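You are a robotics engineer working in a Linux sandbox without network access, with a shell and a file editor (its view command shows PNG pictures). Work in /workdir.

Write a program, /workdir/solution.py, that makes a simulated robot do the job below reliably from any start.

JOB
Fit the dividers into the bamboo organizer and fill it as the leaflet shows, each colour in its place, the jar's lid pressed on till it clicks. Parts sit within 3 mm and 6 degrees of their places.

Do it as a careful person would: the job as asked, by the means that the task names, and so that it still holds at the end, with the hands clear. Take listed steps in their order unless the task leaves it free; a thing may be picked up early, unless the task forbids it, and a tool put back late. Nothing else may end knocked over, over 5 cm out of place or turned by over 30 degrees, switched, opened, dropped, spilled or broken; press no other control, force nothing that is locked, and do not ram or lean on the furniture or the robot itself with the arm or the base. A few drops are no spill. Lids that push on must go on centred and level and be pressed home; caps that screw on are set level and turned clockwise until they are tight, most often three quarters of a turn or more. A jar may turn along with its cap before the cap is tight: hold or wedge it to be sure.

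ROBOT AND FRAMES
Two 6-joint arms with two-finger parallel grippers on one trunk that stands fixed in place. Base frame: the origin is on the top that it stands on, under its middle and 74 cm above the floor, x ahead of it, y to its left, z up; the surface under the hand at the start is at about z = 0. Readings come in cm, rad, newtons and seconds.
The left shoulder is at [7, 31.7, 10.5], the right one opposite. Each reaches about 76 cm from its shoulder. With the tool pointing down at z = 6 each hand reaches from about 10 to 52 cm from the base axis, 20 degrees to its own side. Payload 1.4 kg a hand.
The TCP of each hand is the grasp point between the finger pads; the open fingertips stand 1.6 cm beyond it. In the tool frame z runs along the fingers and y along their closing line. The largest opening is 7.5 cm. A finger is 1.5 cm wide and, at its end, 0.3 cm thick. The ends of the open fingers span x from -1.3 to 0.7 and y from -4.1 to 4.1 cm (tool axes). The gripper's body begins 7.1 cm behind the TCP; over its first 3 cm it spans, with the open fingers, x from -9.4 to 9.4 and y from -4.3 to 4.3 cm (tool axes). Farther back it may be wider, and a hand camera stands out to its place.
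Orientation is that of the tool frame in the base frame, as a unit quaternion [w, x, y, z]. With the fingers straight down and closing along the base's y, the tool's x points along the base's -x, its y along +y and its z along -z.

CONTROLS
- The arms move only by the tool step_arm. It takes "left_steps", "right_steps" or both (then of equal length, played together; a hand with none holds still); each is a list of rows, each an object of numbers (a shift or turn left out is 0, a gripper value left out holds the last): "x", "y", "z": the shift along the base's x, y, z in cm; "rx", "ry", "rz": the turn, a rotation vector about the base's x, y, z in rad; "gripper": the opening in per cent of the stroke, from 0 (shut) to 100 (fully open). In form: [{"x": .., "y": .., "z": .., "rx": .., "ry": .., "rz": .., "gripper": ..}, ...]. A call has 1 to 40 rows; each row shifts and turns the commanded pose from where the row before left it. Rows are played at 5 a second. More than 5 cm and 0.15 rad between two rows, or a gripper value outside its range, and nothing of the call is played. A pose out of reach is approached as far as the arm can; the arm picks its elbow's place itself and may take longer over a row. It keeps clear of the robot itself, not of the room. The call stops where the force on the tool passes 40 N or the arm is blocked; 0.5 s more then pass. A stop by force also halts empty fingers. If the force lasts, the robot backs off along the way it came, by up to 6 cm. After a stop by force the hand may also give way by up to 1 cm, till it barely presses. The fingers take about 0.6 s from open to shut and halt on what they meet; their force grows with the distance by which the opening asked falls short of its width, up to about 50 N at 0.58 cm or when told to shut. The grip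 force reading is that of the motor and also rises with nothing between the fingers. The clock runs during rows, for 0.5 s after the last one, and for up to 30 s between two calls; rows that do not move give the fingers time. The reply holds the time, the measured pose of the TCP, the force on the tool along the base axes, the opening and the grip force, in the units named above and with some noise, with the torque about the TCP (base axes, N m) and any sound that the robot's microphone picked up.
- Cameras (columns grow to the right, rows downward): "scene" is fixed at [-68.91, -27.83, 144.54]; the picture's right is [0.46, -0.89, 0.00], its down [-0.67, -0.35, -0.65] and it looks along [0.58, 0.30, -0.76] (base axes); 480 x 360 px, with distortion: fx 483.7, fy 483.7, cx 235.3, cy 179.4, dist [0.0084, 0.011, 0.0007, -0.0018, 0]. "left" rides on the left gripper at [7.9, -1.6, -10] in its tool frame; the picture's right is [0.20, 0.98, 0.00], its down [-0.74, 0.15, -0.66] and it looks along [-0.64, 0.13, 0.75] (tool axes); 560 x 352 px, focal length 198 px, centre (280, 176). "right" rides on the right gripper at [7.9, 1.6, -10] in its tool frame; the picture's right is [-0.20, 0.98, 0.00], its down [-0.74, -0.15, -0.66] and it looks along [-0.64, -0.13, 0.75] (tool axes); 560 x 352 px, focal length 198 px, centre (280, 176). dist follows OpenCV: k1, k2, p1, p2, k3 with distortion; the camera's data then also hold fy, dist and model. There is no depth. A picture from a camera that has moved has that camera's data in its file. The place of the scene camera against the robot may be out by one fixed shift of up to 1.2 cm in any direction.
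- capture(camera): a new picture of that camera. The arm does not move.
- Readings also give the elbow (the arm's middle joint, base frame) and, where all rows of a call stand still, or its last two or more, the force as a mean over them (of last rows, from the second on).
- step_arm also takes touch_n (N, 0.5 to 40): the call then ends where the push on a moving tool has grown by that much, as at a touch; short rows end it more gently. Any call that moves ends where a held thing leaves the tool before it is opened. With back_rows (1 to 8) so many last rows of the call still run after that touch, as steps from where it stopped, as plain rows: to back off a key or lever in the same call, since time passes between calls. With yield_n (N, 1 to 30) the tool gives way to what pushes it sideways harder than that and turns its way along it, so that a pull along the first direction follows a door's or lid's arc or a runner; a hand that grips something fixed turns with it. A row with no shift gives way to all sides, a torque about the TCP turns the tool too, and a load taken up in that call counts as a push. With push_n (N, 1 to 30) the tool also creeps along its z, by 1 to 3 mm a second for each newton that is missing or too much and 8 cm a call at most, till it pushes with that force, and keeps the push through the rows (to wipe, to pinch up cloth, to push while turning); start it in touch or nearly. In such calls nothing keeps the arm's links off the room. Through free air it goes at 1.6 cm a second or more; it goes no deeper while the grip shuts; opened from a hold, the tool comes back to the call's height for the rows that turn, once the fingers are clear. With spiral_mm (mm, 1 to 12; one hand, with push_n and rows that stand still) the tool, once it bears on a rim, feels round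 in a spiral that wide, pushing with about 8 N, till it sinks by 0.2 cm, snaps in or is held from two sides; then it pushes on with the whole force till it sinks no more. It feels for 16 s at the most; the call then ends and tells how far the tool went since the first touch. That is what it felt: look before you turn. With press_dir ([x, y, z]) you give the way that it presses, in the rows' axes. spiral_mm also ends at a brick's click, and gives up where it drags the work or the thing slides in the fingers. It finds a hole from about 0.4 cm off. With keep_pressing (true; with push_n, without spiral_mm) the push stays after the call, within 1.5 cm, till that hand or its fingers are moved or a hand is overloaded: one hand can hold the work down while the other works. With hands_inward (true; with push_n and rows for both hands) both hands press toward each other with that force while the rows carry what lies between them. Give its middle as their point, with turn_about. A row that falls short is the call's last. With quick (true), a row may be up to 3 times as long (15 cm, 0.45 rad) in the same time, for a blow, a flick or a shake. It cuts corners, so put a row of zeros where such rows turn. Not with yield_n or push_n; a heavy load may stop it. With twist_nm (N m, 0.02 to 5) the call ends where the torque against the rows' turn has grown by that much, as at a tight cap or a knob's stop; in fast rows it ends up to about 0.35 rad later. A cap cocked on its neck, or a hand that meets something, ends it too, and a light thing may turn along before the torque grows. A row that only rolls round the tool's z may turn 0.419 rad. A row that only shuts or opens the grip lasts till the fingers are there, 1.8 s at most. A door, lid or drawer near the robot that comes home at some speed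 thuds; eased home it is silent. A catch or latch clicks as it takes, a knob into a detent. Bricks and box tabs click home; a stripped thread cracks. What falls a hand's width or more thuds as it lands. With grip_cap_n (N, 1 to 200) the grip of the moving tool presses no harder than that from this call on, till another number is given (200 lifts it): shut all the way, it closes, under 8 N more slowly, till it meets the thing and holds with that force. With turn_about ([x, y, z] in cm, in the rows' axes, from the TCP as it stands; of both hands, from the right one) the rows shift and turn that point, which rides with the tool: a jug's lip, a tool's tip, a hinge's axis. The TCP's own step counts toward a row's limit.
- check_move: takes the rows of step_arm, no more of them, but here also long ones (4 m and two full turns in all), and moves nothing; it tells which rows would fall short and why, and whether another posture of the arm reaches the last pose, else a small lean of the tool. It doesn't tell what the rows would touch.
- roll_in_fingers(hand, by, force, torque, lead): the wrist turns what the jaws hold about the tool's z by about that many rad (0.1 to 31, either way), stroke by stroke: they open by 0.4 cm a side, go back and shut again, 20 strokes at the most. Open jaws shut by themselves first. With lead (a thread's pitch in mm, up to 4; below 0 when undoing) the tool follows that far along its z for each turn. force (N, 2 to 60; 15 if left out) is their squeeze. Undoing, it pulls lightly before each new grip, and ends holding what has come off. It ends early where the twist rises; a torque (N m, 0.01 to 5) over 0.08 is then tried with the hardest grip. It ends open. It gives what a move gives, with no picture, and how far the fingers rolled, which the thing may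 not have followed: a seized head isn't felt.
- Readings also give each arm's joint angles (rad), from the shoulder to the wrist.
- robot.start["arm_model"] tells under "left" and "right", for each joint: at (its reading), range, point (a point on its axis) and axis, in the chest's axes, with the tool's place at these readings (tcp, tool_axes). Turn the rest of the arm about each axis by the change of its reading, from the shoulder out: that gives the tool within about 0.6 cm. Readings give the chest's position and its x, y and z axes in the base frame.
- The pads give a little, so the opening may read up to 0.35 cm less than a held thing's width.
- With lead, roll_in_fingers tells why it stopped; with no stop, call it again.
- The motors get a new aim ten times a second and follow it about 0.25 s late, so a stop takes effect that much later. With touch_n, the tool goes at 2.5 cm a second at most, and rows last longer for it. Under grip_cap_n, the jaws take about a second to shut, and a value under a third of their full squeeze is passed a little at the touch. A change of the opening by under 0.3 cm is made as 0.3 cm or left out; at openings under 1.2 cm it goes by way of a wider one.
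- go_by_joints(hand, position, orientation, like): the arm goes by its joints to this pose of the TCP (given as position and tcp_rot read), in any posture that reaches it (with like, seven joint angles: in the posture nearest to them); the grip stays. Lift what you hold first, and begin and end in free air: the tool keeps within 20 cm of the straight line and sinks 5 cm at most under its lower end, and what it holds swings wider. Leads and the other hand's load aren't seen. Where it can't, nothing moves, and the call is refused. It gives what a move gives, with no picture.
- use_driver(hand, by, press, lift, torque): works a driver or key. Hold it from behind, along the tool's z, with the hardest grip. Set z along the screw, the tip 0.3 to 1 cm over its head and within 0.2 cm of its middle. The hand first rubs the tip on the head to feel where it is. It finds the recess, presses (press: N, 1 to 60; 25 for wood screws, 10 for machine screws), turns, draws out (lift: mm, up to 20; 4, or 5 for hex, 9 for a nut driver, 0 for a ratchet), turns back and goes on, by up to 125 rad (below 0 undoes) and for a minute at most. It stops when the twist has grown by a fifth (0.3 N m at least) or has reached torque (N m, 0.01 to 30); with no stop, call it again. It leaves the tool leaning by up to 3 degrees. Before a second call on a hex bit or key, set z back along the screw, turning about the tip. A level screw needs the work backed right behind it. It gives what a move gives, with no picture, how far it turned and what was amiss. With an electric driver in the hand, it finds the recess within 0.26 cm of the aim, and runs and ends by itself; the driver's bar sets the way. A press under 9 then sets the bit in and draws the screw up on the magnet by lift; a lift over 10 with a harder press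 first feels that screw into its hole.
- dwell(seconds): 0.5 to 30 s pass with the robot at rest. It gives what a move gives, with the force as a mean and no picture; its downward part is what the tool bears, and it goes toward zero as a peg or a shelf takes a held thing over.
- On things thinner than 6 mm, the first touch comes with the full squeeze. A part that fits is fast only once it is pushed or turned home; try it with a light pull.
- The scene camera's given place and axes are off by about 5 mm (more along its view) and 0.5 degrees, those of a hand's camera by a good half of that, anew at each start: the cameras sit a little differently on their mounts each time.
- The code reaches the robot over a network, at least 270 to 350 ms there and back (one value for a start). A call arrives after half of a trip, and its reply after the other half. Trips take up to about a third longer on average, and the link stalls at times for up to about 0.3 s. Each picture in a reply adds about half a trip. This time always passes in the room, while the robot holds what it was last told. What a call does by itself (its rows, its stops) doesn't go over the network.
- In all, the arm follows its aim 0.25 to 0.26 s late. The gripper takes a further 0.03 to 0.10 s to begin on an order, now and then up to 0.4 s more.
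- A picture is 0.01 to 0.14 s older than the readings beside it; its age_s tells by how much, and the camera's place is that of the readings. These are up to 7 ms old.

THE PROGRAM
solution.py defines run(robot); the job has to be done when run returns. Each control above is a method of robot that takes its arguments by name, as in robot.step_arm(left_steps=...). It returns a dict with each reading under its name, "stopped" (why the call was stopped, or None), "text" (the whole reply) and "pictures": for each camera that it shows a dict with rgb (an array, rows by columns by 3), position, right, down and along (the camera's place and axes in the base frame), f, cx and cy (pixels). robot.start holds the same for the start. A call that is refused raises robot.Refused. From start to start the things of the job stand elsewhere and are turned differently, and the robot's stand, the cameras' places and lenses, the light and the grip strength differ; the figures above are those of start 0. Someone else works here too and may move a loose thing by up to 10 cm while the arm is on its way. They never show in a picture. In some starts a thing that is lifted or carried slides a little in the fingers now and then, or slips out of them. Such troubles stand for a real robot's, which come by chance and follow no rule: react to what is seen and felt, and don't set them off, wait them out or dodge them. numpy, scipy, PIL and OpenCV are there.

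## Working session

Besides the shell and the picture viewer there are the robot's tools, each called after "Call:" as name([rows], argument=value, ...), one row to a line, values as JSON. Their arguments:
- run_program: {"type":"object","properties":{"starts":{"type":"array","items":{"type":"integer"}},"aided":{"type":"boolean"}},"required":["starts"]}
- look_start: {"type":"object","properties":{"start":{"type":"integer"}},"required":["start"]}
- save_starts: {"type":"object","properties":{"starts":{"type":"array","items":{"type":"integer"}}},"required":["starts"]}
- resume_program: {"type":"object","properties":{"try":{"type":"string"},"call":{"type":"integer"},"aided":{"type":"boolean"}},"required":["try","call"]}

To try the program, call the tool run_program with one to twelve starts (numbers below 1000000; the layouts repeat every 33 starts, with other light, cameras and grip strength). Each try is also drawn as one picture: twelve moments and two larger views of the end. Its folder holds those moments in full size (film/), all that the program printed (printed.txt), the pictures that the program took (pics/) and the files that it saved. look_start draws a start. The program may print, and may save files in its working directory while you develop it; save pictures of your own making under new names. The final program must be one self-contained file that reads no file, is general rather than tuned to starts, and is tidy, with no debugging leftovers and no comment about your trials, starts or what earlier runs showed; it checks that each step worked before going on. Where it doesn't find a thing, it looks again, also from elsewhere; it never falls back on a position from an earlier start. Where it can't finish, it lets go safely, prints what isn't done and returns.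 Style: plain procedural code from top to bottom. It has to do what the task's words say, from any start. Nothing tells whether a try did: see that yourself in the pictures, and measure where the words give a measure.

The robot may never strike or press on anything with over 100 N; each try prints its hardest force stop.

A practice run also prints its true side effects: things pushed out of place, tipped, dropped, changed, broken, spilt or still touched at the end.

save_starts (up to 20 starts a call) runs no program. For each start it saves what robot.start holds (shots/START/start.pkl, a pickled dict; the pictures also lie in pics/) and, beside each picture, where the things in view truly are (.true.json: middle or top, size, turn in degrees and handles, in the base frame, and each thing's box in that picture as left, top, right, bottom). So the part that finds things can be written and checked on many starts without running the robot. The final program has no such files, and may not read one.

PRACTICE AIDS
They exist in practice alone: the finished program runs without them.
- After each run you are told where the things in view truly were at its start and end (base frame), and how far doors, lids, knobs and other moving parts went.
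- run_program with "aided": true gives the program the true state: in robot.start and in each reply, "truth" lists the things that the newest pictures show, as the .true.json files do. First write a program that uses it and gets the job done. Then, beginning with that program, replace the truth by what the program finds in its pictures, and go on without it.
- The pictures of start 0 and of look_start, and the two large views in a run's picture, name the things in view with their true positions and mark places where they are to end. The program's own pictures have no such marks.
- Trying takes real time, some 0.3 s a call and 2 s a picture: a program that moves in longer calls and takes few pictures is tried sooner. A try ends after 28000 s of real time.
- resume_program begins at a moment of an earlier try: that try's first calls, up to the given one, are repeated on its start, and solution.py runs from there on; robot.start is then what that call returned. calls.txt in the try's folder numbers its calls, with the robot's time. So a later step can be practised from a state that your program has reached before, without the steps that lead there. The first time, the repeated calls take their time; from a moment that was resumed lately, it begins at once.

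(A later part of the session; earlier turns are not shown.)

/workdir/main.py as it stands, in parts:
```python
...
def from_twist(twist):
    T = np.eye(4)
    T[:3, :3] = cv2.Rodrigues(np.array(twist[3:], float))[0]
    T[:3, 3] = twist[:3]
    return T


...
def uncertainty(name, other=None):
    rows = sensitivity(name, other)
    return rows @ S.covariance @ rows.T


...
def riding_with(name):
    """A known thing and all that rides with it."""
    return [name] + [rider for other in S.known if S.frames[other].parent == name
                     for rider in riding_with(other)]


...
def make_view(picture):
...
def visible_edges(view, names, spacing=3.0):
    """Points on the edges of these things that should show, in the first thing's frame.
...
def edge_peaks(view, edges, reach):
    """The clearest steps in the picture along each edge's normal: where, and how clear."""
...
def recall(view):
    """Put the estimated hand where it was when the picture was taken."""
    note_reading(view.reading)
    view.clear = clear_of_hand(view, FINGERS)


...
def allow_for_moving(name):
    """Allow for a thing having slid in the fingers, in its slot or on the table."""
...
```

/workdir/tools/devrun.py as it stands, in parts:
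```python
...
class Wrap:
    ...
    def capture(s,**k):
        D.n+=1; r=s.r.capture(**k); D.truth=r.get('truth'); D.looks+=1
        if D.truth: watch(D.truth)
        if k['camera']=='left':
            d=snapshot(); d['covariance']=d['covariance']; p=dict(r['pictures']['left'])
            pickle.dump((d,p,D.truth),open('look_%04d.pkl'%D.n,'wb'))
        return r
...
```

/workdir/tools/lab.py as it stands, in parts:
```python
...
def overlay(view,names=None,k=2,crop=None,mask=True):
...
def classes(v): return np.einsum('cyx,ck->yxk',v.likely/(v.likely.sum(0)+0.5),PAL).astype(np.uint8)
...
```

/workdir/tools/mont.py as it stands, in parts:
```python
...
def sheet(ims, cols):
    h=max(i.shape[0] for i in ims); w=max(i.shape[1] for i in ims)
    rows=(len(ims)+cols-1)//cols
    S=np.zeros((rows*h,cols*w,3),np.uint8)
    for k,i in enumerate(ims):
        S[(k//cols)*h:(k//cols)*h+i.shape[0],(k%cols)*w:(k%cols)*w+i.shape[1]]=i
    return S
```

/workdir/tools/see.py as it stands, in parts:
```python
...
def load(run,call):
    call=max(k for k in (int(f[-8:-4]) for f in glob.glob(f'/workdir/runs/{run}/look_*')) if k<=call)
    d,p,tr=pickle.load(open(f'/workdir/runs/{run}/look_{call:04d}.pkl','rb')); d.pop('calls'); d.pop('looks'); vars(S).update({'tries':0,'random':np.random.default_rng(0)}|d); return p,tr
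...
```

View /workdir/v/a.png

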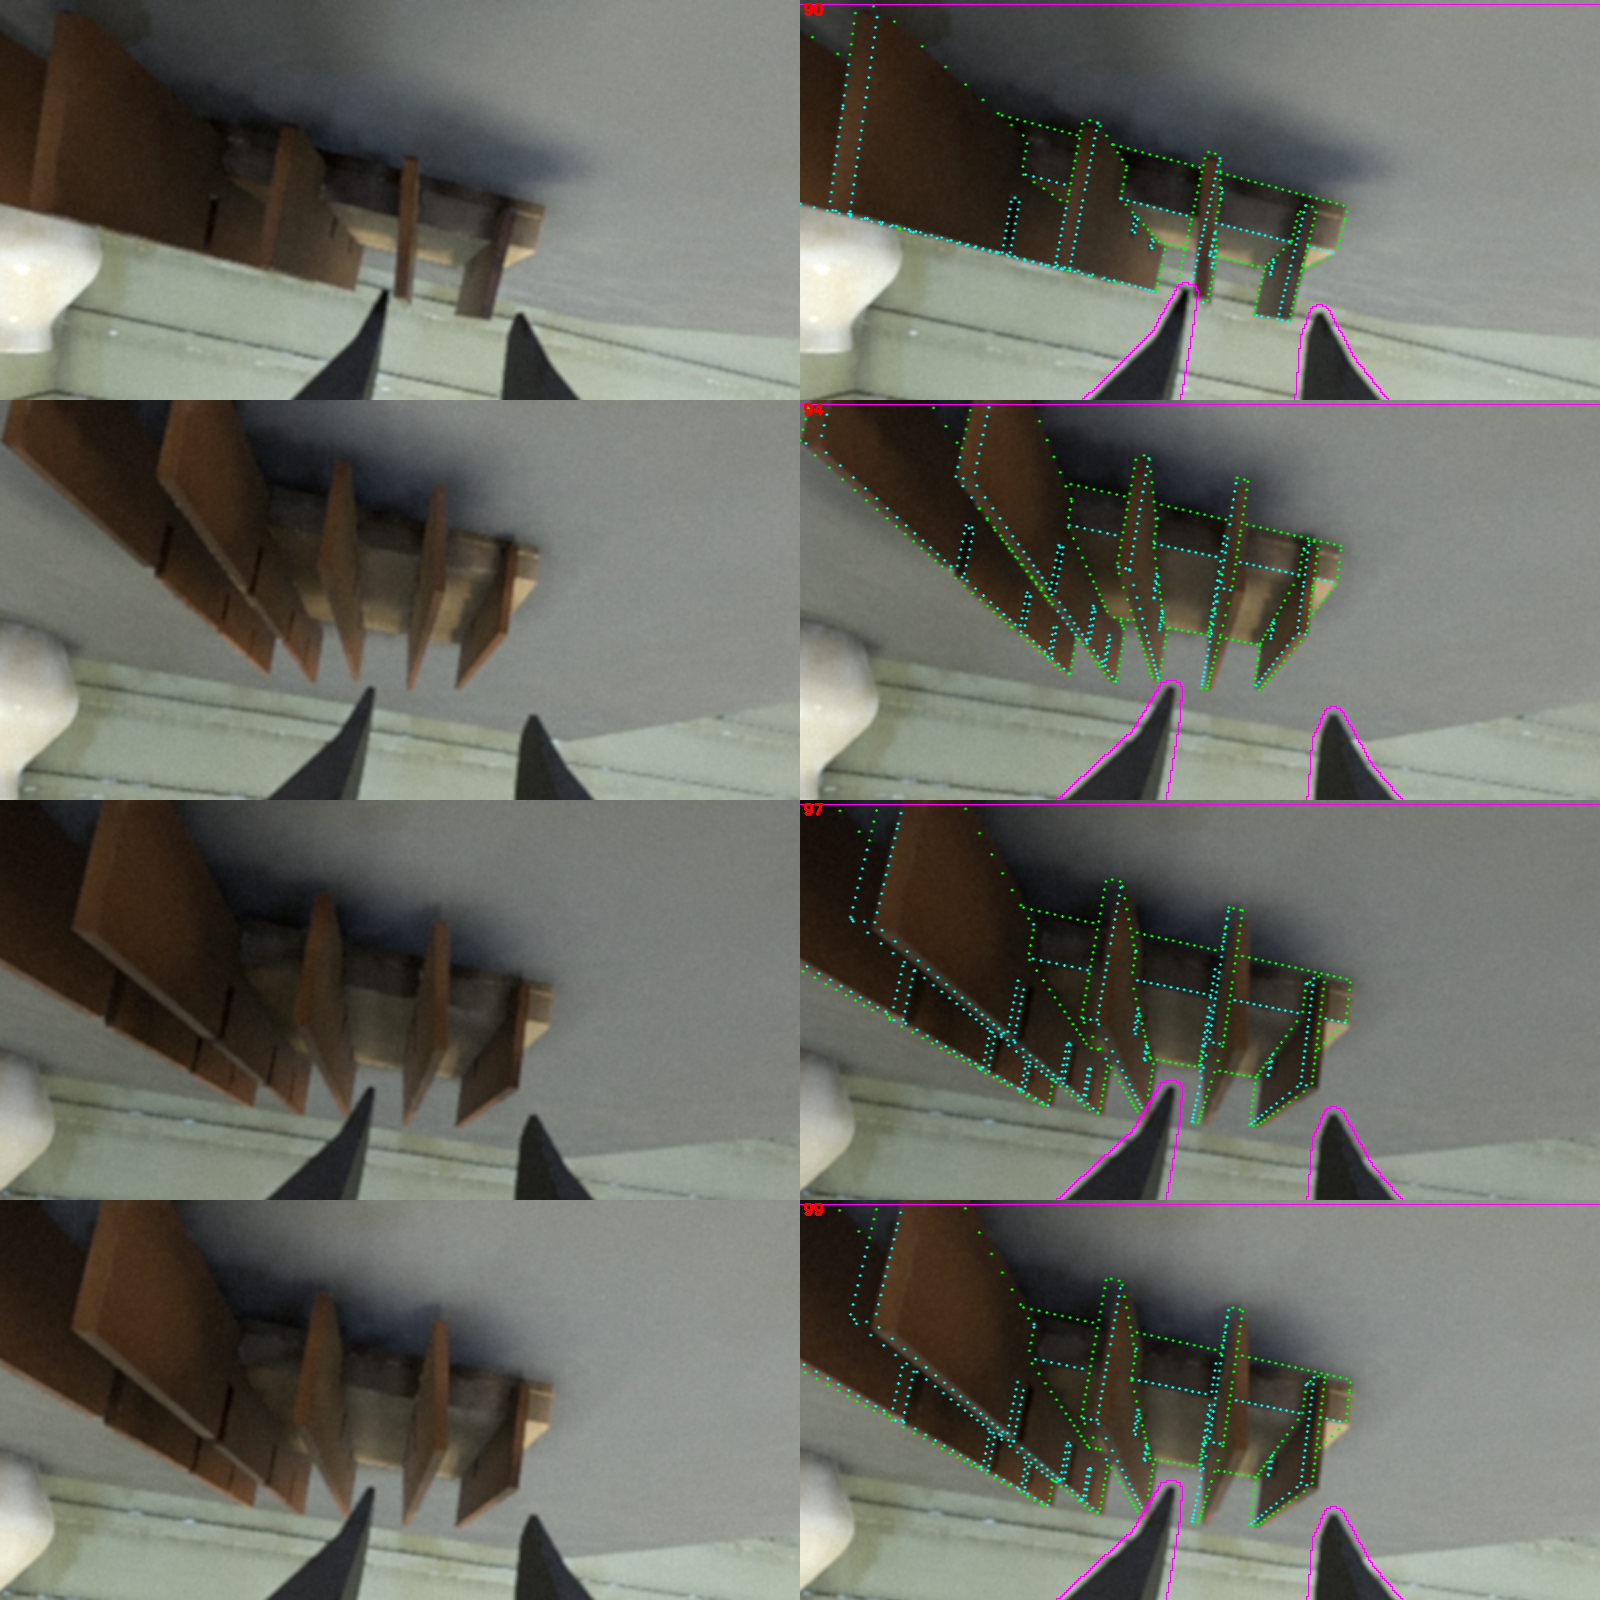

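```bash
cd /workdir; cat src/d_vision.py; cat src/c_filter.py
```

```text
# ---------------------------------------------------------------- pictures


EDGE_WEIGHT = 0.2
GRIPPER_BODY = np.array([(x, y, z) for x, z in ((1.4, -6.2), (3, -10)) for y in (-5.2, 5.2)])


def project(view, points):
    """Pixels of points given in the camera's frame."""
    return view.focal * points[..., :2] / np.maximum(points[..., 2:], 0.5) + view.centre


def rays_through(view, pixels):
    rays = np.concatenate([(pixels - view.centre) / view.focal, np.ones_like(pixels[..., :1])], -1)
    return rays @ place_of('camera')[:3, :3].T


def sample(image, pixels):
    """The image at these pixels, interpolated. Outside of it the values are 0."""
    flat = pixels.reshape(-1, pixels.shape[-2], 2).astype(np.float32)
    return cv2.remap(image, flat, None, cv2.INTER_LINEAR).reshape(pixels.shape[:-1] + image.shape[2:])


def colour_features(rgb):
    """Redness, blueness and brightness against the colour of the table."""
    light = np.log((rgb + 6) / (S.table_colour + 6))
    red, green, blue = np.moveaxis(light, -1, 0)
    return np.stack([red - green, blue - green, light.max(-1)], -1).astype(np.float32)


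def colour_likelihoods(features):
    """For each colour, how well each pixel agrees with it."""
    likely = []
    for mean, spread in np.float32(list(COLOURS.values())):
        distance = np.square((features - mean) / spread) @ np.ones(3, np.float32)
        likely.append(1 / (spread.prod() * np.square(np.square(1 + distance / 6))))
    return np.array(likely)


def make_view(picture):
    rgb = picture['rgb'].astype(np.float32)
    features = colour_features(cv2.GaussianBlur(rgb, (0, 0), 0.6))
    view = SimpleNamespace(rgb=rgb, features=features, likely=colour_likelihoods(features), shares={},
                           focal=picture['f'],
                           centre=np.array([picture['cx'], picture['cy']]) - 0.5,
                           reading=camera_pose(picture) @ inverse(S.mount))
    tone = np.sqrt(cv2.GaussianBlur(rgb, (0, 0), 0.7) / S.table_colour.astype(np.float32))
    view.slopes = [cv2.Scharr(tone, -1, *order) / 32 for order in ((1, 0), (0, 1))]
    return view


def clear_of_hand(view, fingers):
    """The part of the picture that neither the gripper's body nor these fingers hide."""
    clear = np.zeros(view.rgb.shape[:2], np.float32)
    clear[2:-2, 2:-2] = 1
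    outlines = [carry(relative('hand', 'camera'), GRIPPER_BODY)]
    for finger in fingers:
        outlines += np.split(carry(relative(finger, 'camera'), SHAPES[finger].corners), 2)
    for outline in outlines:
        hull = cv2.convexHull(project(view, outline).round().astype(np.int32))
        cv2.fillConvexPoly(clear, hull, 0)
        cv2.polylines(clear, [hull], True, 0, 5)
    return clear


def cast(rays, names):
    """What the camera's rays meet first: its depth, its colour and its face's normal."""
    origin = place_of('camera')[:3, 3]
    depth = np.where(rays[:, 2] < -0.01, -origin[2] / np.minimum(rays[:, 2], -0.01), 1e4) + 0.01
    colour = np.zeros(len(rays), int)
    normal = np.tile([0.0, 0.0, 1.0], (len(rays), 1))
    for name in names:
        model, T = SHAPES[name], place_of(name)
        start, along = (origin - T[:3, 3]) @ T[:3, :3], rays @ T[:3, :3] + 1e-12
        ends = (model.middle + np.array([[-1], [1]]) * model.half - start)[:, None] / along
        near = np.flatnonzero(ends.min(0).max(-1) <= ends.max(0).min(-1))
        if not len(near):
            continue
        slope = np.einsum('nk,pfk->npf', along[near], model.planes[..., :3], optimize=True) + 1e-14
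        reach = -(model.planes[..., :3] @ start + model.planes[..., 3]) / slope
        entries = np.where(slope < 0, reach, -np.inf)
        entry = entries.max(-1)
        entry[(entry > np.where(slope > 0, reach, np.inf).min(-1)) | (entry < 0)] = np.inf
        part = entry.argmin(1)
        first = np.flatnonzero(entry.min(1) < depth[near])
        hit, part = near[first], part[first]
        depth[hit], colour[hit] = entry[first, part], model.colours[part]
        normal[hit] = model.planes[part, entries[first, part].argmax(-1), :3] @ T[:3, :3].T
    return depth, colour, normal


def visible_edges(view, names, spacing=3.0):
    """Points on the edges of these things that should show, in the first thing's frame.

    Each comes with its pixel, the picture's normal that points out of the thing, the
    colours on its two sides and the way its pixel moves with the first thing's twist.
    """
    to_camera = relative(names[0], 'camera')
    points, tangents = [], []
    for name in names:
        edges, eye = SHAPES[name].edges, relative('camera', name)[:3, 3]
        facing = (edges[:, 2:] * (eye - edges[:, :1])).sum(-1) > 0
        sharp = (edges[:, 2] * edges[:, 3]).sum(-1) < 0.85
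        edges = edges[(facing[:, 0] != facing[:, 1]) | (facing[:, 0] & sharp)]
        span, sight = edges[:, 1] - edges[:, 0], edges[:, :2].mean(1) - eye
        length = view.focal * norm(np.cross(span, unit(sight))) / np.maximum(norm(sight), 6)
        ends = np.cumsum(length / spacing)
        marks = np.arange(0.5, ends[-1]) if len(ends) else np.zeros(0)
        k = np.searchsorted(ends, marks)
        share = 1 - (ends[k] - marks) * spacing / length[k]
        T = relative(name, names[0])
        points.append(carry(T, edges[k, 0] + share[:, None] * span[k]))
        tangents.append(unit(span[k]) @ T[:3, :3].T)
    points, tangents = np.vstack(points), np.vstack(tangents)
    seen = carry(to_camera, points)
    pixels = project(view, seen)
    keep = (seen[:, 2] > 2) & (sample(view.clear, np.vstack([pixels, [0, 0]]))[:-1] > 0.99)
    points, tangents, seen, pixels = points[keep], tangents[keep], seen[keep], pixels[keep]

    along = unit(project(view, seen + 0.01 * tangents @ to_camera[:3, :3].T) - pixels)
    normals = along[:, ::-1] * [1, -1]
    sides = np.vstack([pixels - 0.02 * normals, pixels + 0.02 * normals])
    depth, colour, face = (np.array(np.split(found, 2))
                           for found in cast(rays_through(view, sides), {*S.known, *names}))
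    miss = np.abs(depth - seen[:, 2])
    flip = np.where(miss.max(0) < 0.08, colour[1] > colour[0], miss[1] < miss[0])
    normals[flip] *= -1
    colour[:, flip] = colour[::-1, flip]
    crease = ((face[0] * face[1]).sum(-1) < 0.85) | (miss.max(0) > 0.3)
    shows = (miss.min(0) < 0.08) & (depth.min(0) > seen[:, 2] - 0.08) & (
        (colour[0] != colour[1]) | crease & (colour[0] != BLACK))

    slope = np.zeros((len(points), 2, 3))
    slope[:, 0, 0] = slope[:, 1, 1] = 1
    slope[:, :, 2] = -seen[:, :2] / seen[:, 2:]
    slope = view.focal / seen[:, 2, None, None] * slope @ to_camera[:3, :3]
    motion = np.concatenate([slope, np.cross(points[:, None], slope)], -1)
    return SimpleNamespace(points=points[shows], pixels=pixels[shows], normals=normals[shows],
                           inner=colour[0, shows], outer=colour[1, shows], motion=motion[shows])


def edges_after(view, names, twist):
    """The visible edges if these things were moved together by the first one's twist."""
    move = place_of(names[0]) @ from_twist(twist) @ inverse(place_of(names[0]))
    before = {name: S.frames[name].local for name in names if S.frames[name].parent not in names}
    for name, local in before.items():
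        S.frames[name].local = local @ inverse(place_of(name)) @ move @ place_of(name)
    edges = visible_edges(view, names)
    for name, local in before.items():
        S.frames[name].local = local
    return edges


def colour_share(view, inner, outer):
    """How likely each pixel is to show one colour rather than the other or the background."""
    if (inner, outer) not in view.shares:
        rivals = {outer, BLACK} if inner == WHITE else {outer, TABLE, WHITE, BLACK} - {inner}
        total = view.likely[inner] + sum(view.likely[rival] for rival in rivals) + 0.3
        view.shares[inner, outer] = view.likely[inner] / total
    return view.shares[inner, outer]


def colour_step(view, edges, pixels, reach):
    """How clearly each edge's own colour ends at these pixels, from -1 to 1."""
    step = np.zeros(pixels.shape[:-1], np.float32)
    for inner, outer in set(zip(edges.inner, edges.outer)):
        own = (edges.inner == inner) & (edges.outer == outer)
        share, offset = colour_share(view, inner, outer), reach * edges.normals[own]
        step[:, own] = sample(share, pixels[:, own] - offset) - sample(share, pixels[:, own] + offset)
    return step


def search_outline(view, edges, prior):
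    """The twist, among those that the prior allows, that best fits the colours' outline."""
    outline = np.flatnonzero(edges.inner != edges.outer)
    outline = outline[::1 + len(outline) // 200]
    edges = SimpleNamespace(**{key: value[outline] for key, value in vars(edges).items()})
    metric = np.einsum('nik,nil->kl', edges.motion, edges.motion) / len(outline)
    random = np.random.default_rng(0)
    best = np.zeros((1, 6))
    for size in (40, 10, 6, 3):
        spread = np.linalg.cholesky(inverse(inverse(2 * prior) + metric / size ** 2))
        draws = np.vstack([best, np.resize(best, (600, 6)) + random.normal(size=(600, 6)) @ spread.T])
        pixels = edges.pixels + np.einsum('nik,mk->mni', edges.motion, draws, optimize=True)
        clear = sample(view.clear, pixels)
        step = sum(colour_step(view, edges, pixels, reach) for reach in (2, 4, 7)) / 3
        score = (step * clear + 0.15 * (1 - clear)).mean(1)
        best = draws[np.argsort(0.004 * (draws @ inverse(prior) * draws).sum(1) - score)[:6]]
    return best[0]


def edge_peaks(view, edges, reach):
    """The clearest steps in the picture along each edge's normal: where, and how clear."""
    steps = np.arange(-reach - 0.5, reach + 0.6, 0.5)
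    pixels = edges.pixels + steps[:, None, None] * edges.normals
    along = edges.normals[:, ::-1] * [1, -1]
    slope = sum(sample(view.slopes[k], pixels + side * along) * edges.normals[:, k, None]
                for k in (0, 1) for side in (-1, 0, 1)) / 3
    strength = norm(slope) * (sample(view.clear, pixels) > 0.99)
    fitting = np.where(edges.inner == edges.outer, 0.6,
                       0.3 + np.clip(colour_step(view, edges, pixels, 2), -0.25, 0.7))
    before, at, after = strength[:-2], strength[1:-1], strength[2:]
    clearness = fitting[1:-1] * at ** 2 / (at ** 2 + 0.025 ** 2) * ((at >= before) & (at > after))
    offsets = steps[1:-1, None] + 0.25 * (after - before) / np.maximum(2 * at - before - after, 1e-9)
    order = np.argsort(-clearness, 0)[:4]
    return np.take_along_axis(offsets, order, 0), np.take_along_axis(clearness, order, 0)


def pull_to_peaks(rows, offsets, clearness, prior, twists, scales):
    """Let each twist settle on the peaks. Gives the best one with its normal equations."""
    for scale in scales:
        left = offsets - (twists @ rows.T)[:, None]
        near = clearness * np.exp(-0.5 * np.minimum(np.square(left / scale), 50))
        total = near.sum(1) + 0.08
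        information = np.einsum('mn,nk,nl->mkl', EDGE_WEIGHT * near.sum(1) / total / scale ** 2,
                                rows, rows, optimize=True)
        pull = EDGE_WEIGHT * (near * offsets).sum(1) / total / scale ** 2 @ rows
        score = EDGE_WEIGHT * np.log(total).sum(1) - 0.5 * (twists @ inverse(prior) * twists).sum(1)
        twists = np.linalg.solve(information + inverse(prior), pull[..., None])[..., 0]
    k = score.argmax()
    return twists[k], information[k], pull[k], near[k].max(0), score[k] + 1.5 * EDGE_WEIGHT * len(rows)


def fit(view, names):
    """Fit these things, as one rigid body, to the picture. The estimates stay as they are.

    Gives the twist of the first thing, its information matrix, how unlikely it was, the
    evidence for it, the shares of the outline and of the creases that were found, their
    sum and the outline's length in pixels. Gives None if too little shows.
    """
    prior = uncertainty(names[0], 'camera') + 1e-10 * np.eye(6)
    twist, random = np.zeros(6), np.random.default_rng(0)
    edges = visible_edges(view, names)
    if len(edges.points) < 10:
        return None
    doubt = np.sqrt(np.einsum('nik,kl,nil->n', edges.motion, prior, edges.motion).mean())
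    if doubt > 4 and (edges.inner != edges.outer).sum() >= 8:
        twist = search_outline(view, edges, prior)
    for reach, starts in [(12, 60)] * int(doubt > 2) + [(6, 30), (2.5, 1)]:
        if twist.any():
            edges = edges_after(view, names, twist)
        if len(edges.points) < 10:
            return None
        offsets, clearness = edge_peaks(view, edges, reach)
        rows = np.einsum('ni,nik->nk', edges.normals, edges.motion)
        spread = inverse(inverse(2 * prior) + rows.T @ rows / len(rows) / (reach / 5) ** 2)
        twists = twist + random.normal(size=(starts, 6)) @ np.linalg.cholesky(spread).T
        twists[0] = twist
        scales = np.geomspace(max(reach / 4, 1), 0.7, 7)
        twist, information, pull, found, score = pull_to_peaks(rows, offsets + rows @ twist, clearness,
                                                               prior, twists, scales)
    outline = edges.inner != edges.outer
    share, creases = ((found[kind] > 0.1).sum() / max(kind.sum(), 1) for kind in (outline, ~outline))
    return SimpleNamespace(twist=np.linalg.solve(information + 1e-4 * inverse(prior), pull),
                           information=information, length=3 * outline.sum(), score=score,
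                           surprise=twist @ np.linalg.solve(prior, twist),
                           share=share, creases=creases, quality=share + creases)


# ---------------------------------------------------------------- estimates

EXACT = np.zeros(6)
HAND_SPREAD = np.repeat([0.13, 0.3 * DEG], 3)
JOINT_ERROR_SPREAD = np.array([0.7, 0.9, 1.0, 4.0, 1.5, 2.0]) * DEG


def start_estimates(start):
    """Set up the joints' errors and a frame for each part of the arm and each shape."""
    names = ['base', 'hand', 'camera', *SHAPES]
    S.frames = {name: SimpleNamespace(parent=None, local=np.eye(4), at=slice(6 * k + 6, 6 * k + 12))
                for k, name in enumerate(names)}
    S.joint_error = np.zeros(6)
    S.covariance = np.diag(np.r_[JOINT_ERROR_SPREAD ** 2, np.zeros(6 * len(names))])
    S.known, S.lost, S.fallen, S.held = [], set(), set(), None
    S.tried, S.random, S.taken_from, S.snapped = [], np.random.default_rng(0), np.eye(4), False
    S.mount = inverse(read_pose(start)) @ camera_pose(start['pictures']['left'])
    set_frame('base', None, np.eye(4), [2.0] * 3 + [0.8 * DEG] * 3)
    set_frame('hand', 'arm', np.eye(4), HAND_SPREAD)
    set_frame('camera', 'hand', S.mount, [0.25] * 3 + [0.35 * DEG] * 3)
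    for finger in FINGERS:
        set_frame(finger, 'hand', np.eye(4), EXACT)
    set_frame('arm base', None, pose(*ARM_BASE), EXACT)
    set_frame('right hand', None, pose(*start['right_position']), EXACT)
    for divider, y in SLOTS.items():
        set_frame(divider, 'rack', pose(0, y, SLOT_FLOOR), [0.1, 0.04, 0.01, 0.01, 0.001, 0.003])
    # In the middle of the work space the fingertips are read right to some millimetres.
    S.reading = tool_pose(40, 24, 8, 0, 0)
    note_reading(S.reading)
    hold_to('hand', None, S.reading, [0.6] * 3 + [1.0] * 3)
    note_reply(start)
    S.aim = S.reading


def read_pose(reply):
    T = pose(*reply['left_position'])
    T[:3, :3] = Rotation.from_quat(np.roll(reply['left_tcp_rot'], -1)).as_matrix()
    return T


def camera_pose(picture):
    T = pose(*picture['position'])
    axes = np.array([picture['right'], picture['down'], picture['along']]).T
    T[:3, :3] = Rotation.from_matrix(axes).as_matrix()
    return T


def note_reply(reply):
    S.reply = reply
    S.opening = reply['left_opening']
    for finger, side in zip(FINGERS, (-1, 1)):
        S.frames[finger].local = pose(y=side * S.opening / 2)
    note_reading(read_pose(reply))


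def note_reading(reading):
    """Take in a new pose reading. The farther the hand went, the less its error is known."""
    kept = np.exp(-apart(S.reading, reading) / 30)
    hand = S.frames['hand']
    hand.local = from_twist(kept * to_twist(hand.local))
    S.covariance[hand.at] *= kept
    S.covariance[:, hand.at] *= kept
    loosen('hand', np.sqrt(1 - kept ** 2) * HAND_SPREAD)
    S.reading, S.joints = reading, joints_for(reading)
    work_out_arm()


def work_out_arm():
    S.arm = links_of(S.joints + S.joint_error)[-1]
    S.screws = joint_screws(S.joints + S.joint_error)


def place_of(name):
    """The estimated pose of a frame in the base frame."""
    if name is None:
        return np.eye(4)
    if name == 'arm':
        return S.frames['base'].local @ S.arm
    return place_of(S.frames[name].parent) @ S.frames[name].local


def relative(name, other):
    return inverse(place_of(other)) @ place_of(name)


def sensitivity(name, other=None):
    """How the pose of a frame against another, in its own axes, depends on the state."""
    rows = np.zeros((6, len(S.covariance)))
    for link, sign in ((name, 1), (other, -1)):
        while link is not None:
            if link == 'arm':
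                rows[:, :6] += sign * adjoint(place_of('base')) @ S.screws
                link = 'base'
            rows[:, S.frames[link].at] += sign * adjoint(place_of(link))
            link = S.frames[link].parent
    return adjoint(inverse(place_of(name))) @ rows


def uncertainty(name, other=None):
    rows = sensitivity(name, other)
    return rows @ S.covariance @ rows.T


def set_frame(name, parent, local, spread):
    """Start a frame anew at this pose, independent of all that was known of it."""
    frame = S.frames[name]
    frame.parent, frame.local = parent, np.array(local)
    S.covariance[frame.at] = 0
    S.covariance[:, frame.at] = 0
    loosen(name, spread)


def loosen(name, spread, axes=np.eye(4)):
    """Allow for a frame having moved by this much, along axes that are given in it."""
    at, change = S.frames[name].at, adjoint(axes) * spread
    S.covariance[at, at] += change @ change.T


def loosen_on_table(name, shift, turn):
    """Allow for a thing having slid and turned on its support."""
    upright = inverse(place_of(name))
    upright[:3, 3] = 0
    loosen(name, [shift, shift, 0.005, 5e-4, 5e-4, turn], upright)


def attach(name, parent):
    """From now on the frame rides with this parent."""
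    frame = S.frames[name]
    change = np.eye(len(S.covariance))
    change[frame.at] = sensitivity(name, parent)
    frame.local, frame.parent = relative(name, parent), parent
    S.covariance = change @ S.covariance @ change.T


def update(name, other, information, twist):
    """Take in that a frame lies off by this twist against another."""
    rows = sensitivity(name, other)
    spread = S.covariance @ rows.T
    gain = spread @ np.linalg.solve(np.eye(6) + information @ rows @ spread, information)
    S.covariance = S.covariance - gain @ spread.T
    S.covariance = (S.covariance + S.covariance.T) / 2
    change = gain @ twist
    S.joint_error = S.joint_error + change[:6]
    work_out_arm()
    for frame in S.frames.values():
        frame.local = frame.local @ from_twist(change[frame.at])


def hold_to(name, other, target, spread):
    """Take in that a frame lies at this pose against another, within the spread."""
    update(name, other, np.diag(1 / np.square(spread)), to_twist(inverse(relative(name, other)) @ target))


def riding_with(name):
    """A known thing and all that rides with it."""
    return [name] + [rider for other in S.known if S.frames[other].parent == name
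                     for rider in riding_with(other)]
```

```bash
cd /workdir/tools; export OMP_NUM_THREADS=1 OPENBLAS_NUM_THREADS=1; python3 - <<'E'
from see import *
ims=[]
for c in (82,90,94,97,106,124,158):
    p,tr=load('032_start113',c); v=make_view(p); recall(v)
    r=fit(v,riding_with('rack')); print(c,'share %.2f creases %.2f len %d score %.1f surprise %.0f'%(r.share,r.creases,r.length,r.score,r.surprise),r.twist.round(2),np.sqrt(np.diag(uncertainty('rack','camera'))).round(3))
    if c in (97,124):
        S.frames['rack'].local=S.frames['rack'].local@from_twist(r.twist); ims.append(overlay(v,k=2,crop=(60,0,460,200)))
        e=visible_edges(v,riding_with('rack')); o,cl=edge_peaks(v,e,2.5)
        for k in set(zip(e.inner,e.outer)):
            m=(e.inner==k[0])&(e.outer==k[1]); print('    ',COLOUR_NAMES[k[0]],COLOUR_NAMES[k[1]],m.sum(),((cl[0]>0.1)&(abs(o[0])<1.3))[m].mean().round(2))
        ims.append(cv2.resize(classes(v)[0:200,60:460],None,fx=2,fy=2))
cv2.imwrite('/workdir/v/a.png',sheet(ims,2))
E
```

```text
82 share 0.77 creases 0.79 len 690 score 47.6 surprise 15 [ 0.05  0.13  0.    0.    0.   -0.  ] [0.04 0.04 0.04 0.   0.   0.  ]
90 share 0.70 creases 0.83 len 684 score 39.0 surprise 3 [ 0.46  0.26  0.08 -0.01 -0.   -0.06] [0.72 0.73 0.11 0.   0.   0.08]
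94 share 0.66 creases 0.75 len 894 score 38.9 surprise 1 [ 0.06  0.04 -0.08  0.   -0.   -0.  ] [0.1  0.1  0.09 0.   0.   0.  ]
97 share 0.51 creases 0.57 len 837 score -8.0 surprise 22 [ 0.23 -0.22 -0.02 -0.   -0.    0.01] [0.07 0.07 0.07 0.   0.   0.  ]
     pale pale 51 0.37
     pale table 46 0.54
     brown brown 326 0.59
     brown pale 53 0.38
     pale brown 50 0.38
     brown table 150 0.58
106 share 0.51 creases 0.61 len 813 score -1.3 surprise 19 [ 0.04 -0.27 -0.1  -0.01 -0.    0.  ] [0.07 0.06 0.06 0.   0.   0.  ]
124 share 0.34 creases 0.49 len 954 score -38.9 surprise 19 [ 0.14 -0.23 -0.05 -0.01 -0.01  0.01] [0.07 0.06 0.06 0.   0.   0.  ]
     pale pale 50 0.74
     pale table 57 0.74
     brown brown 322 0.45
     brown pale 49 0.41
     pale brown 49 0.35
     brown table 145 0.33
158 share 0.60 creases 0.80 len 918 score 33.5 surprise 7 [-0.02  0.08  0.11 -0.    0.    0.  ] [0.05 0.05 0.05 0.   0.   0.  ]
```

View /workdir/v/a.png

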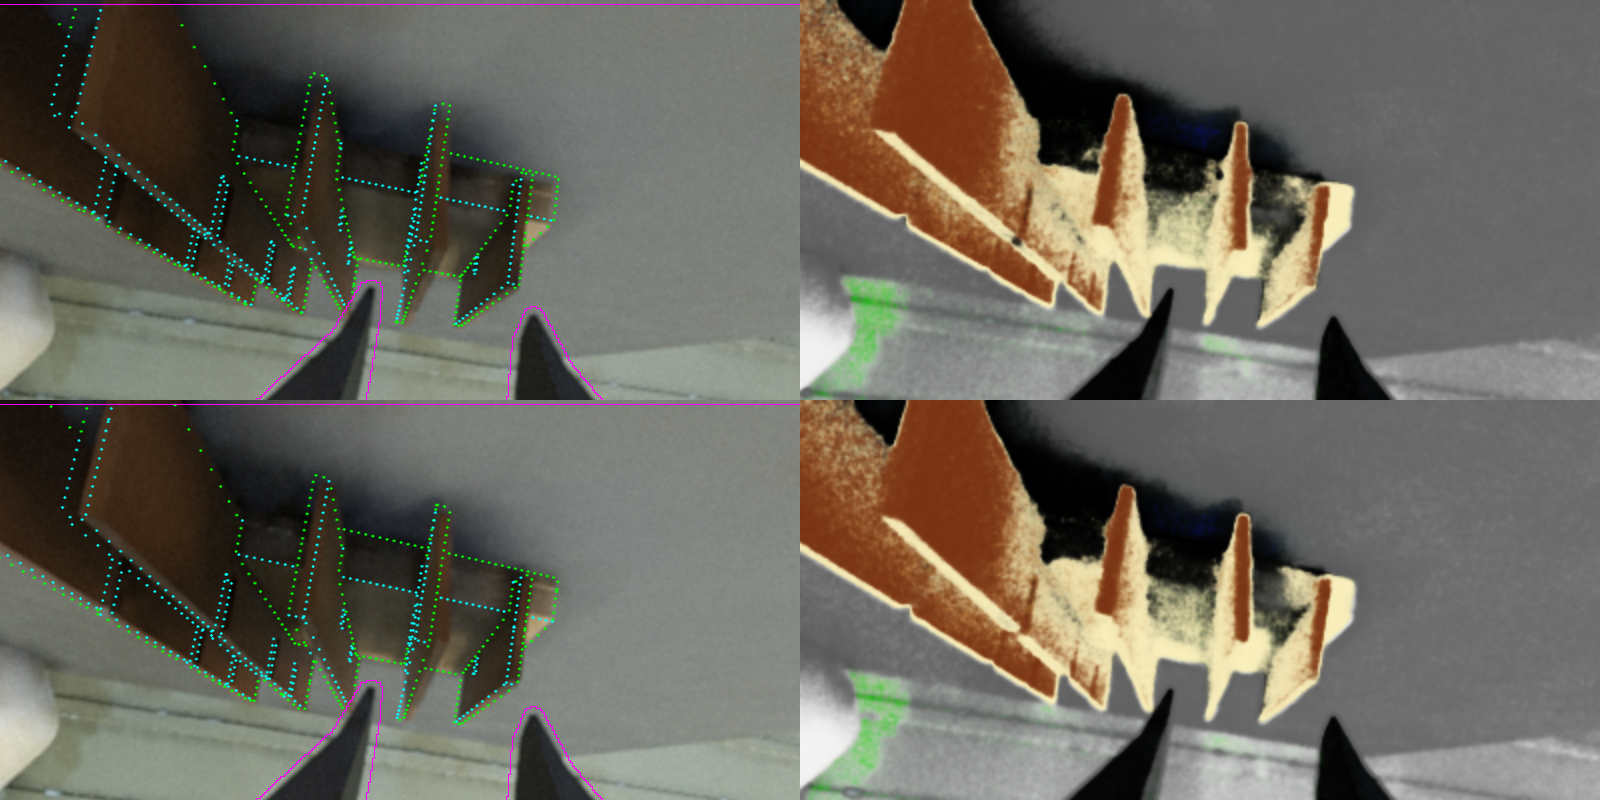

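```bash
cd /workdir/tools; export OMP_NUM_THREADS=1 OPENBLAS_NUM_THREADS=1; python3 - <<'E'
from see import *
import glob
for c in (97,99,106,115,124,136,145,167):
    p,tr=load('032_start113',c); v=make_view(p); recall(v); allow_for_moving('rack')
    r=fit(v,riding_with('rack')); print(c,'share %.2f creases %.2f len %d score %.1f surprise %.0f'%(r.share,r.creases,r.length,r.score,r.surprise),r.twist.round(2))
for run in ['032_start68','032_start37','032_start85','032_start115','032_start55','031_start74','031_start80','031_start76']:
    out=[]
    for f in sorted(glob.glob(f'/workdir/runs/{run}/look_*'))[12:44]:
        p,tr=load(run,int(f[-8:-4])); 
        if S.held: continue
        v=make_view(p); recall(v); r=fit(v,riding_with('rack'))
        if r and r.length>300: out.append('%.2f/%.0f'%(r.share,r.score))
    print(run,*out)
E
```

```text
97 share 0.61 creases 0.78 len 963 score 38.5 surprise 1 [-0.17 -0.29  0.03 -0.   -0.    0.  ]
99 share 0.63 creases 0.76 len 960 score 41.1 surprise 0 [-0.17 -0.28  0.03 -0.   -0.    0.  ]
106 share 0.60 creases 0.76 len 852 score 36.2 surprise 3 [-0.07 -0.3  -0.1  -0.   -0.    0.  ]
115 share 0.57 creases 0.78 len 834 score 37.0 surprise 2 [-0.07 -0.28 -0.1  -0.   -0.    0.  ]
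124 share 0.60 creases 0.79 len 855 score 38.4 surprise 6 [-0.11 -0.33 -0.15 -0.   -0.    0.  ]
136 share 0.62 creases 0.79 len 945 score 38.8 surprise 2 [-0.15 -0.3   0.02 -0.   -0.    0.  ]
145 share 0.60 creases 0.78 len 876 score 41.4 surprise 3 [-0.07 -0.32 -0.11 -0.   -0.    0.  ]
167 share 0.60 creases 0.77 len 867 score 38.2 surprise 3 [-0.08 -0.32 -0.1  -0.   -0.    0.  ]
032_start68 0.85/43 0.85/60 0.85/82 0.80/63 0.78/66 0.59/12 0.65/16 0.67/35 0.83/97 0.81/94 0.81/102 0.81/92 0.77/40 0.74/71 0.80/74 0.82/76 0.79/79
032_start37 0.91/84 0.93/98 0.93/65 0.84/73 0.92/89 0.82/29 0.88/124 0.86/122 0.87/94 0.83/107
032_start85 0.87/26 0.89/59 0.89/63 0.93/71 0.91/79 0.90/56 0.76/45 0.82/91 0.81/97 0.80/97 0.73/75 0.74/53 0.74/75 0.76/76 0.72/66 0.80/72 0.75/48 0.94/97
032_start115 0.90/80 0.91/86 0.91/86 0.89/81 0.88/73 0.88/94 0.53/13 0.76/85 0.76/71 0.78/91 0.94/63 0.83/105 0.88/102 0.86/97 0.87/90 0.84/94 0.83/93 0.86/84 0.84/97
032_start55 0.88/59 0.81/41 0.89/59 0.87/62 0.57/14 0.70/40 0.74/59 0.78/61 0.73/52 0.56/11 0.64/18 0.67/28 0.66/28 0.59/20 0.77/50 0.62/33 0.75/61 0.80/41 0.82/51 0.94/24 0.93/24
031_start74 0.83/10 0.90/40 0.87/34 0.89/44 0.89/47 0.77/31 0.78/49 0.81/74 0.82/81 0.84/81 0.79/67 0.75/25 0.76/54 0.75/56 0.77/66 0.75/67 0.69/69
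031_start80 0.92/46 0.93/70 0.80/72 0.78/68 0.80/45 0.72/43 0.72/51 0.61/26 0.63/50 0.62/44 0.61/62 0.57/24 0.75/68 0.75/62 0.74/59 0.75/50 0.67/19 0.72/68 0.74/75 0.73/76 0.79/79
031_start76 0.93/71 0.93/78 0.89/79 0.86/66 0.88/62 0.94/106 0.86/112 0.88/109 0.78/94 0.72/70 0.91/19 0.80/66 0.80/62 0.80/75 0.80/71 0.85/43 0.74/68 0.74/62 0.76/72 0.74/75
```

```bash
cd /workdir; sed -n 88,100p runs/032_start55/calls.txt | tr '\n' ';'; cat > solution.py <<'E'
def run(robot):
    r=robot.start
    print(r['left_position'],r['left_contact_force'],r['left_opening'],r['left_gripper_force'])
    def show():
        tr=robot.capture(camera='left').get('truth') or []
        print([(t['centre'],t['yaw'],t['tilt']) for t in tr if 'divider' in t['name']])
    show()
E
```

```text
88 154.9 s step_arm;89 156.0 s step_arm;90 157.1 s step_arm;91 159.3 s step_arm;92 159.8 s capture;93 161.8 s step_arm;94 163.0 s step_arm;95 169.7 s step_arm;96 174.0 s step_arm;97 175.7 s step_arm;98 177.9 s step_arm;99 178.3 s capture;100 181.3 s check_move;
```

Call:
resume_program(try="032_start55", call=96, aided=true)

```text
start 55: the program ran to its end; ended at 175 s after 1 calls; force stops 0; side effects: divider long2 is still touched; divider cross1 is still touched; picture: runs/033_start55/film.png
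truly, at the start (base frame, cm): bamboo organizer middle [51.3, 7.0, 2.3], turned 171.0 degrees; long divider middle [78.4, 3.9, 2.5], turned -166.0 degrees; long divider middle [77.6, 7.2, 2.5], turned -166.0 degrees; cross divider middle [76.8, 10.5, 2.5], turned -166.0 degrees; cross divider middle [76.0, 13.8, 2.5], turned -166.0 degrees; short divider middle [75.2, 17.1, 2.5], turned -166.0 degrees; red nail polish middle [38.0, 22.7, 4.0], turned -173.0 degrees; teal nail polish middle [29.6, 19.4, 4.0], turned -163.0 degrees; yellow nail polish middle [19.4, 19.1, 4.0], turned -156.0 degrees; blue nail polish middle [12.3, 17.1, 4.0], turned 169.0 degrees; lipstick stand middle [31.0, -2.4, 2.7], turned -160.0 degrees; pink lipstick middle [47.2, -7.8, 3.6], turned -144.0 degrees; orange lipstick middle [27.9, 12.9, 3.6], turned -167.0 degrees; purple lipstick middle [19.0, 10.4, 3.6], turned -145.0 degrees; cotton swab jar middle [14.5, 3.3, 3.5], turned 177.0 degrees; jar lid middle [17.1, -14.4, 0.7], turned 178.0 degrees
truly, at the end (base frame, cm): bamboo organizer middle [50.8, 24.1, 2.3], turned 124.0 degrees; long divider middle [50.0, -5.3, 2.5], turned 152.0 degrees; long divider middle [52.2, -1.3, 3.0], turned 152.0 degrees; cross divider middle [53.1, 0.4, 2.7], turned 152.0 degrees; cross divider middle [54.7, 3.5, 2.5], turned 152.0 degrees; short divider middle [56.4, 6.7, 2.5], turned 152.0 degrees; red nail polish middle [38.0, 22.7, 4.0], turned -173.0 degrees; yellow nail polish middle [19.4, 19.1, 4.0], turned -156.0 degrees; blue nail polish middle [12.3, 17.1, 4.0], turned 169.0 degrees; lipstick stand middle [31.0, -2.4, 2.7], turned -160.0 degrees; pink lipstick middle [47.2, -7.8, 3.6], turned -144.0 degrees; orange lipstick middle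 [27.9, 12.9, 3.6], turned -167.0 degrees; purple lipstick middle [19.0, 10.4, 3.6], turned -145.0 degrees; cotton swab jar middle [14.5, 3.3, 3.5], turned 177.0 degrees; jar lid middle [17.1, -14.4, 0.7], turned 178.0 degrees; divider rack middle [53.2, 0.7, 0.9], turned 152.0 degrees
[52.25, 0.13, 3.92] [1.3, 0.7, 3.0] 2.27 11.2
[([50.0, -5.3, 2.5], 152.0, 0), ([52.2, -1.3, 3.0], 152.0, 41), ([53.1, 0.4, 2.7], 152.0, 10), ([54.7, 3.5, 2.5], 152.0, 10), ([56.4, 6.7, 2.5], 152.0, 0)]
```

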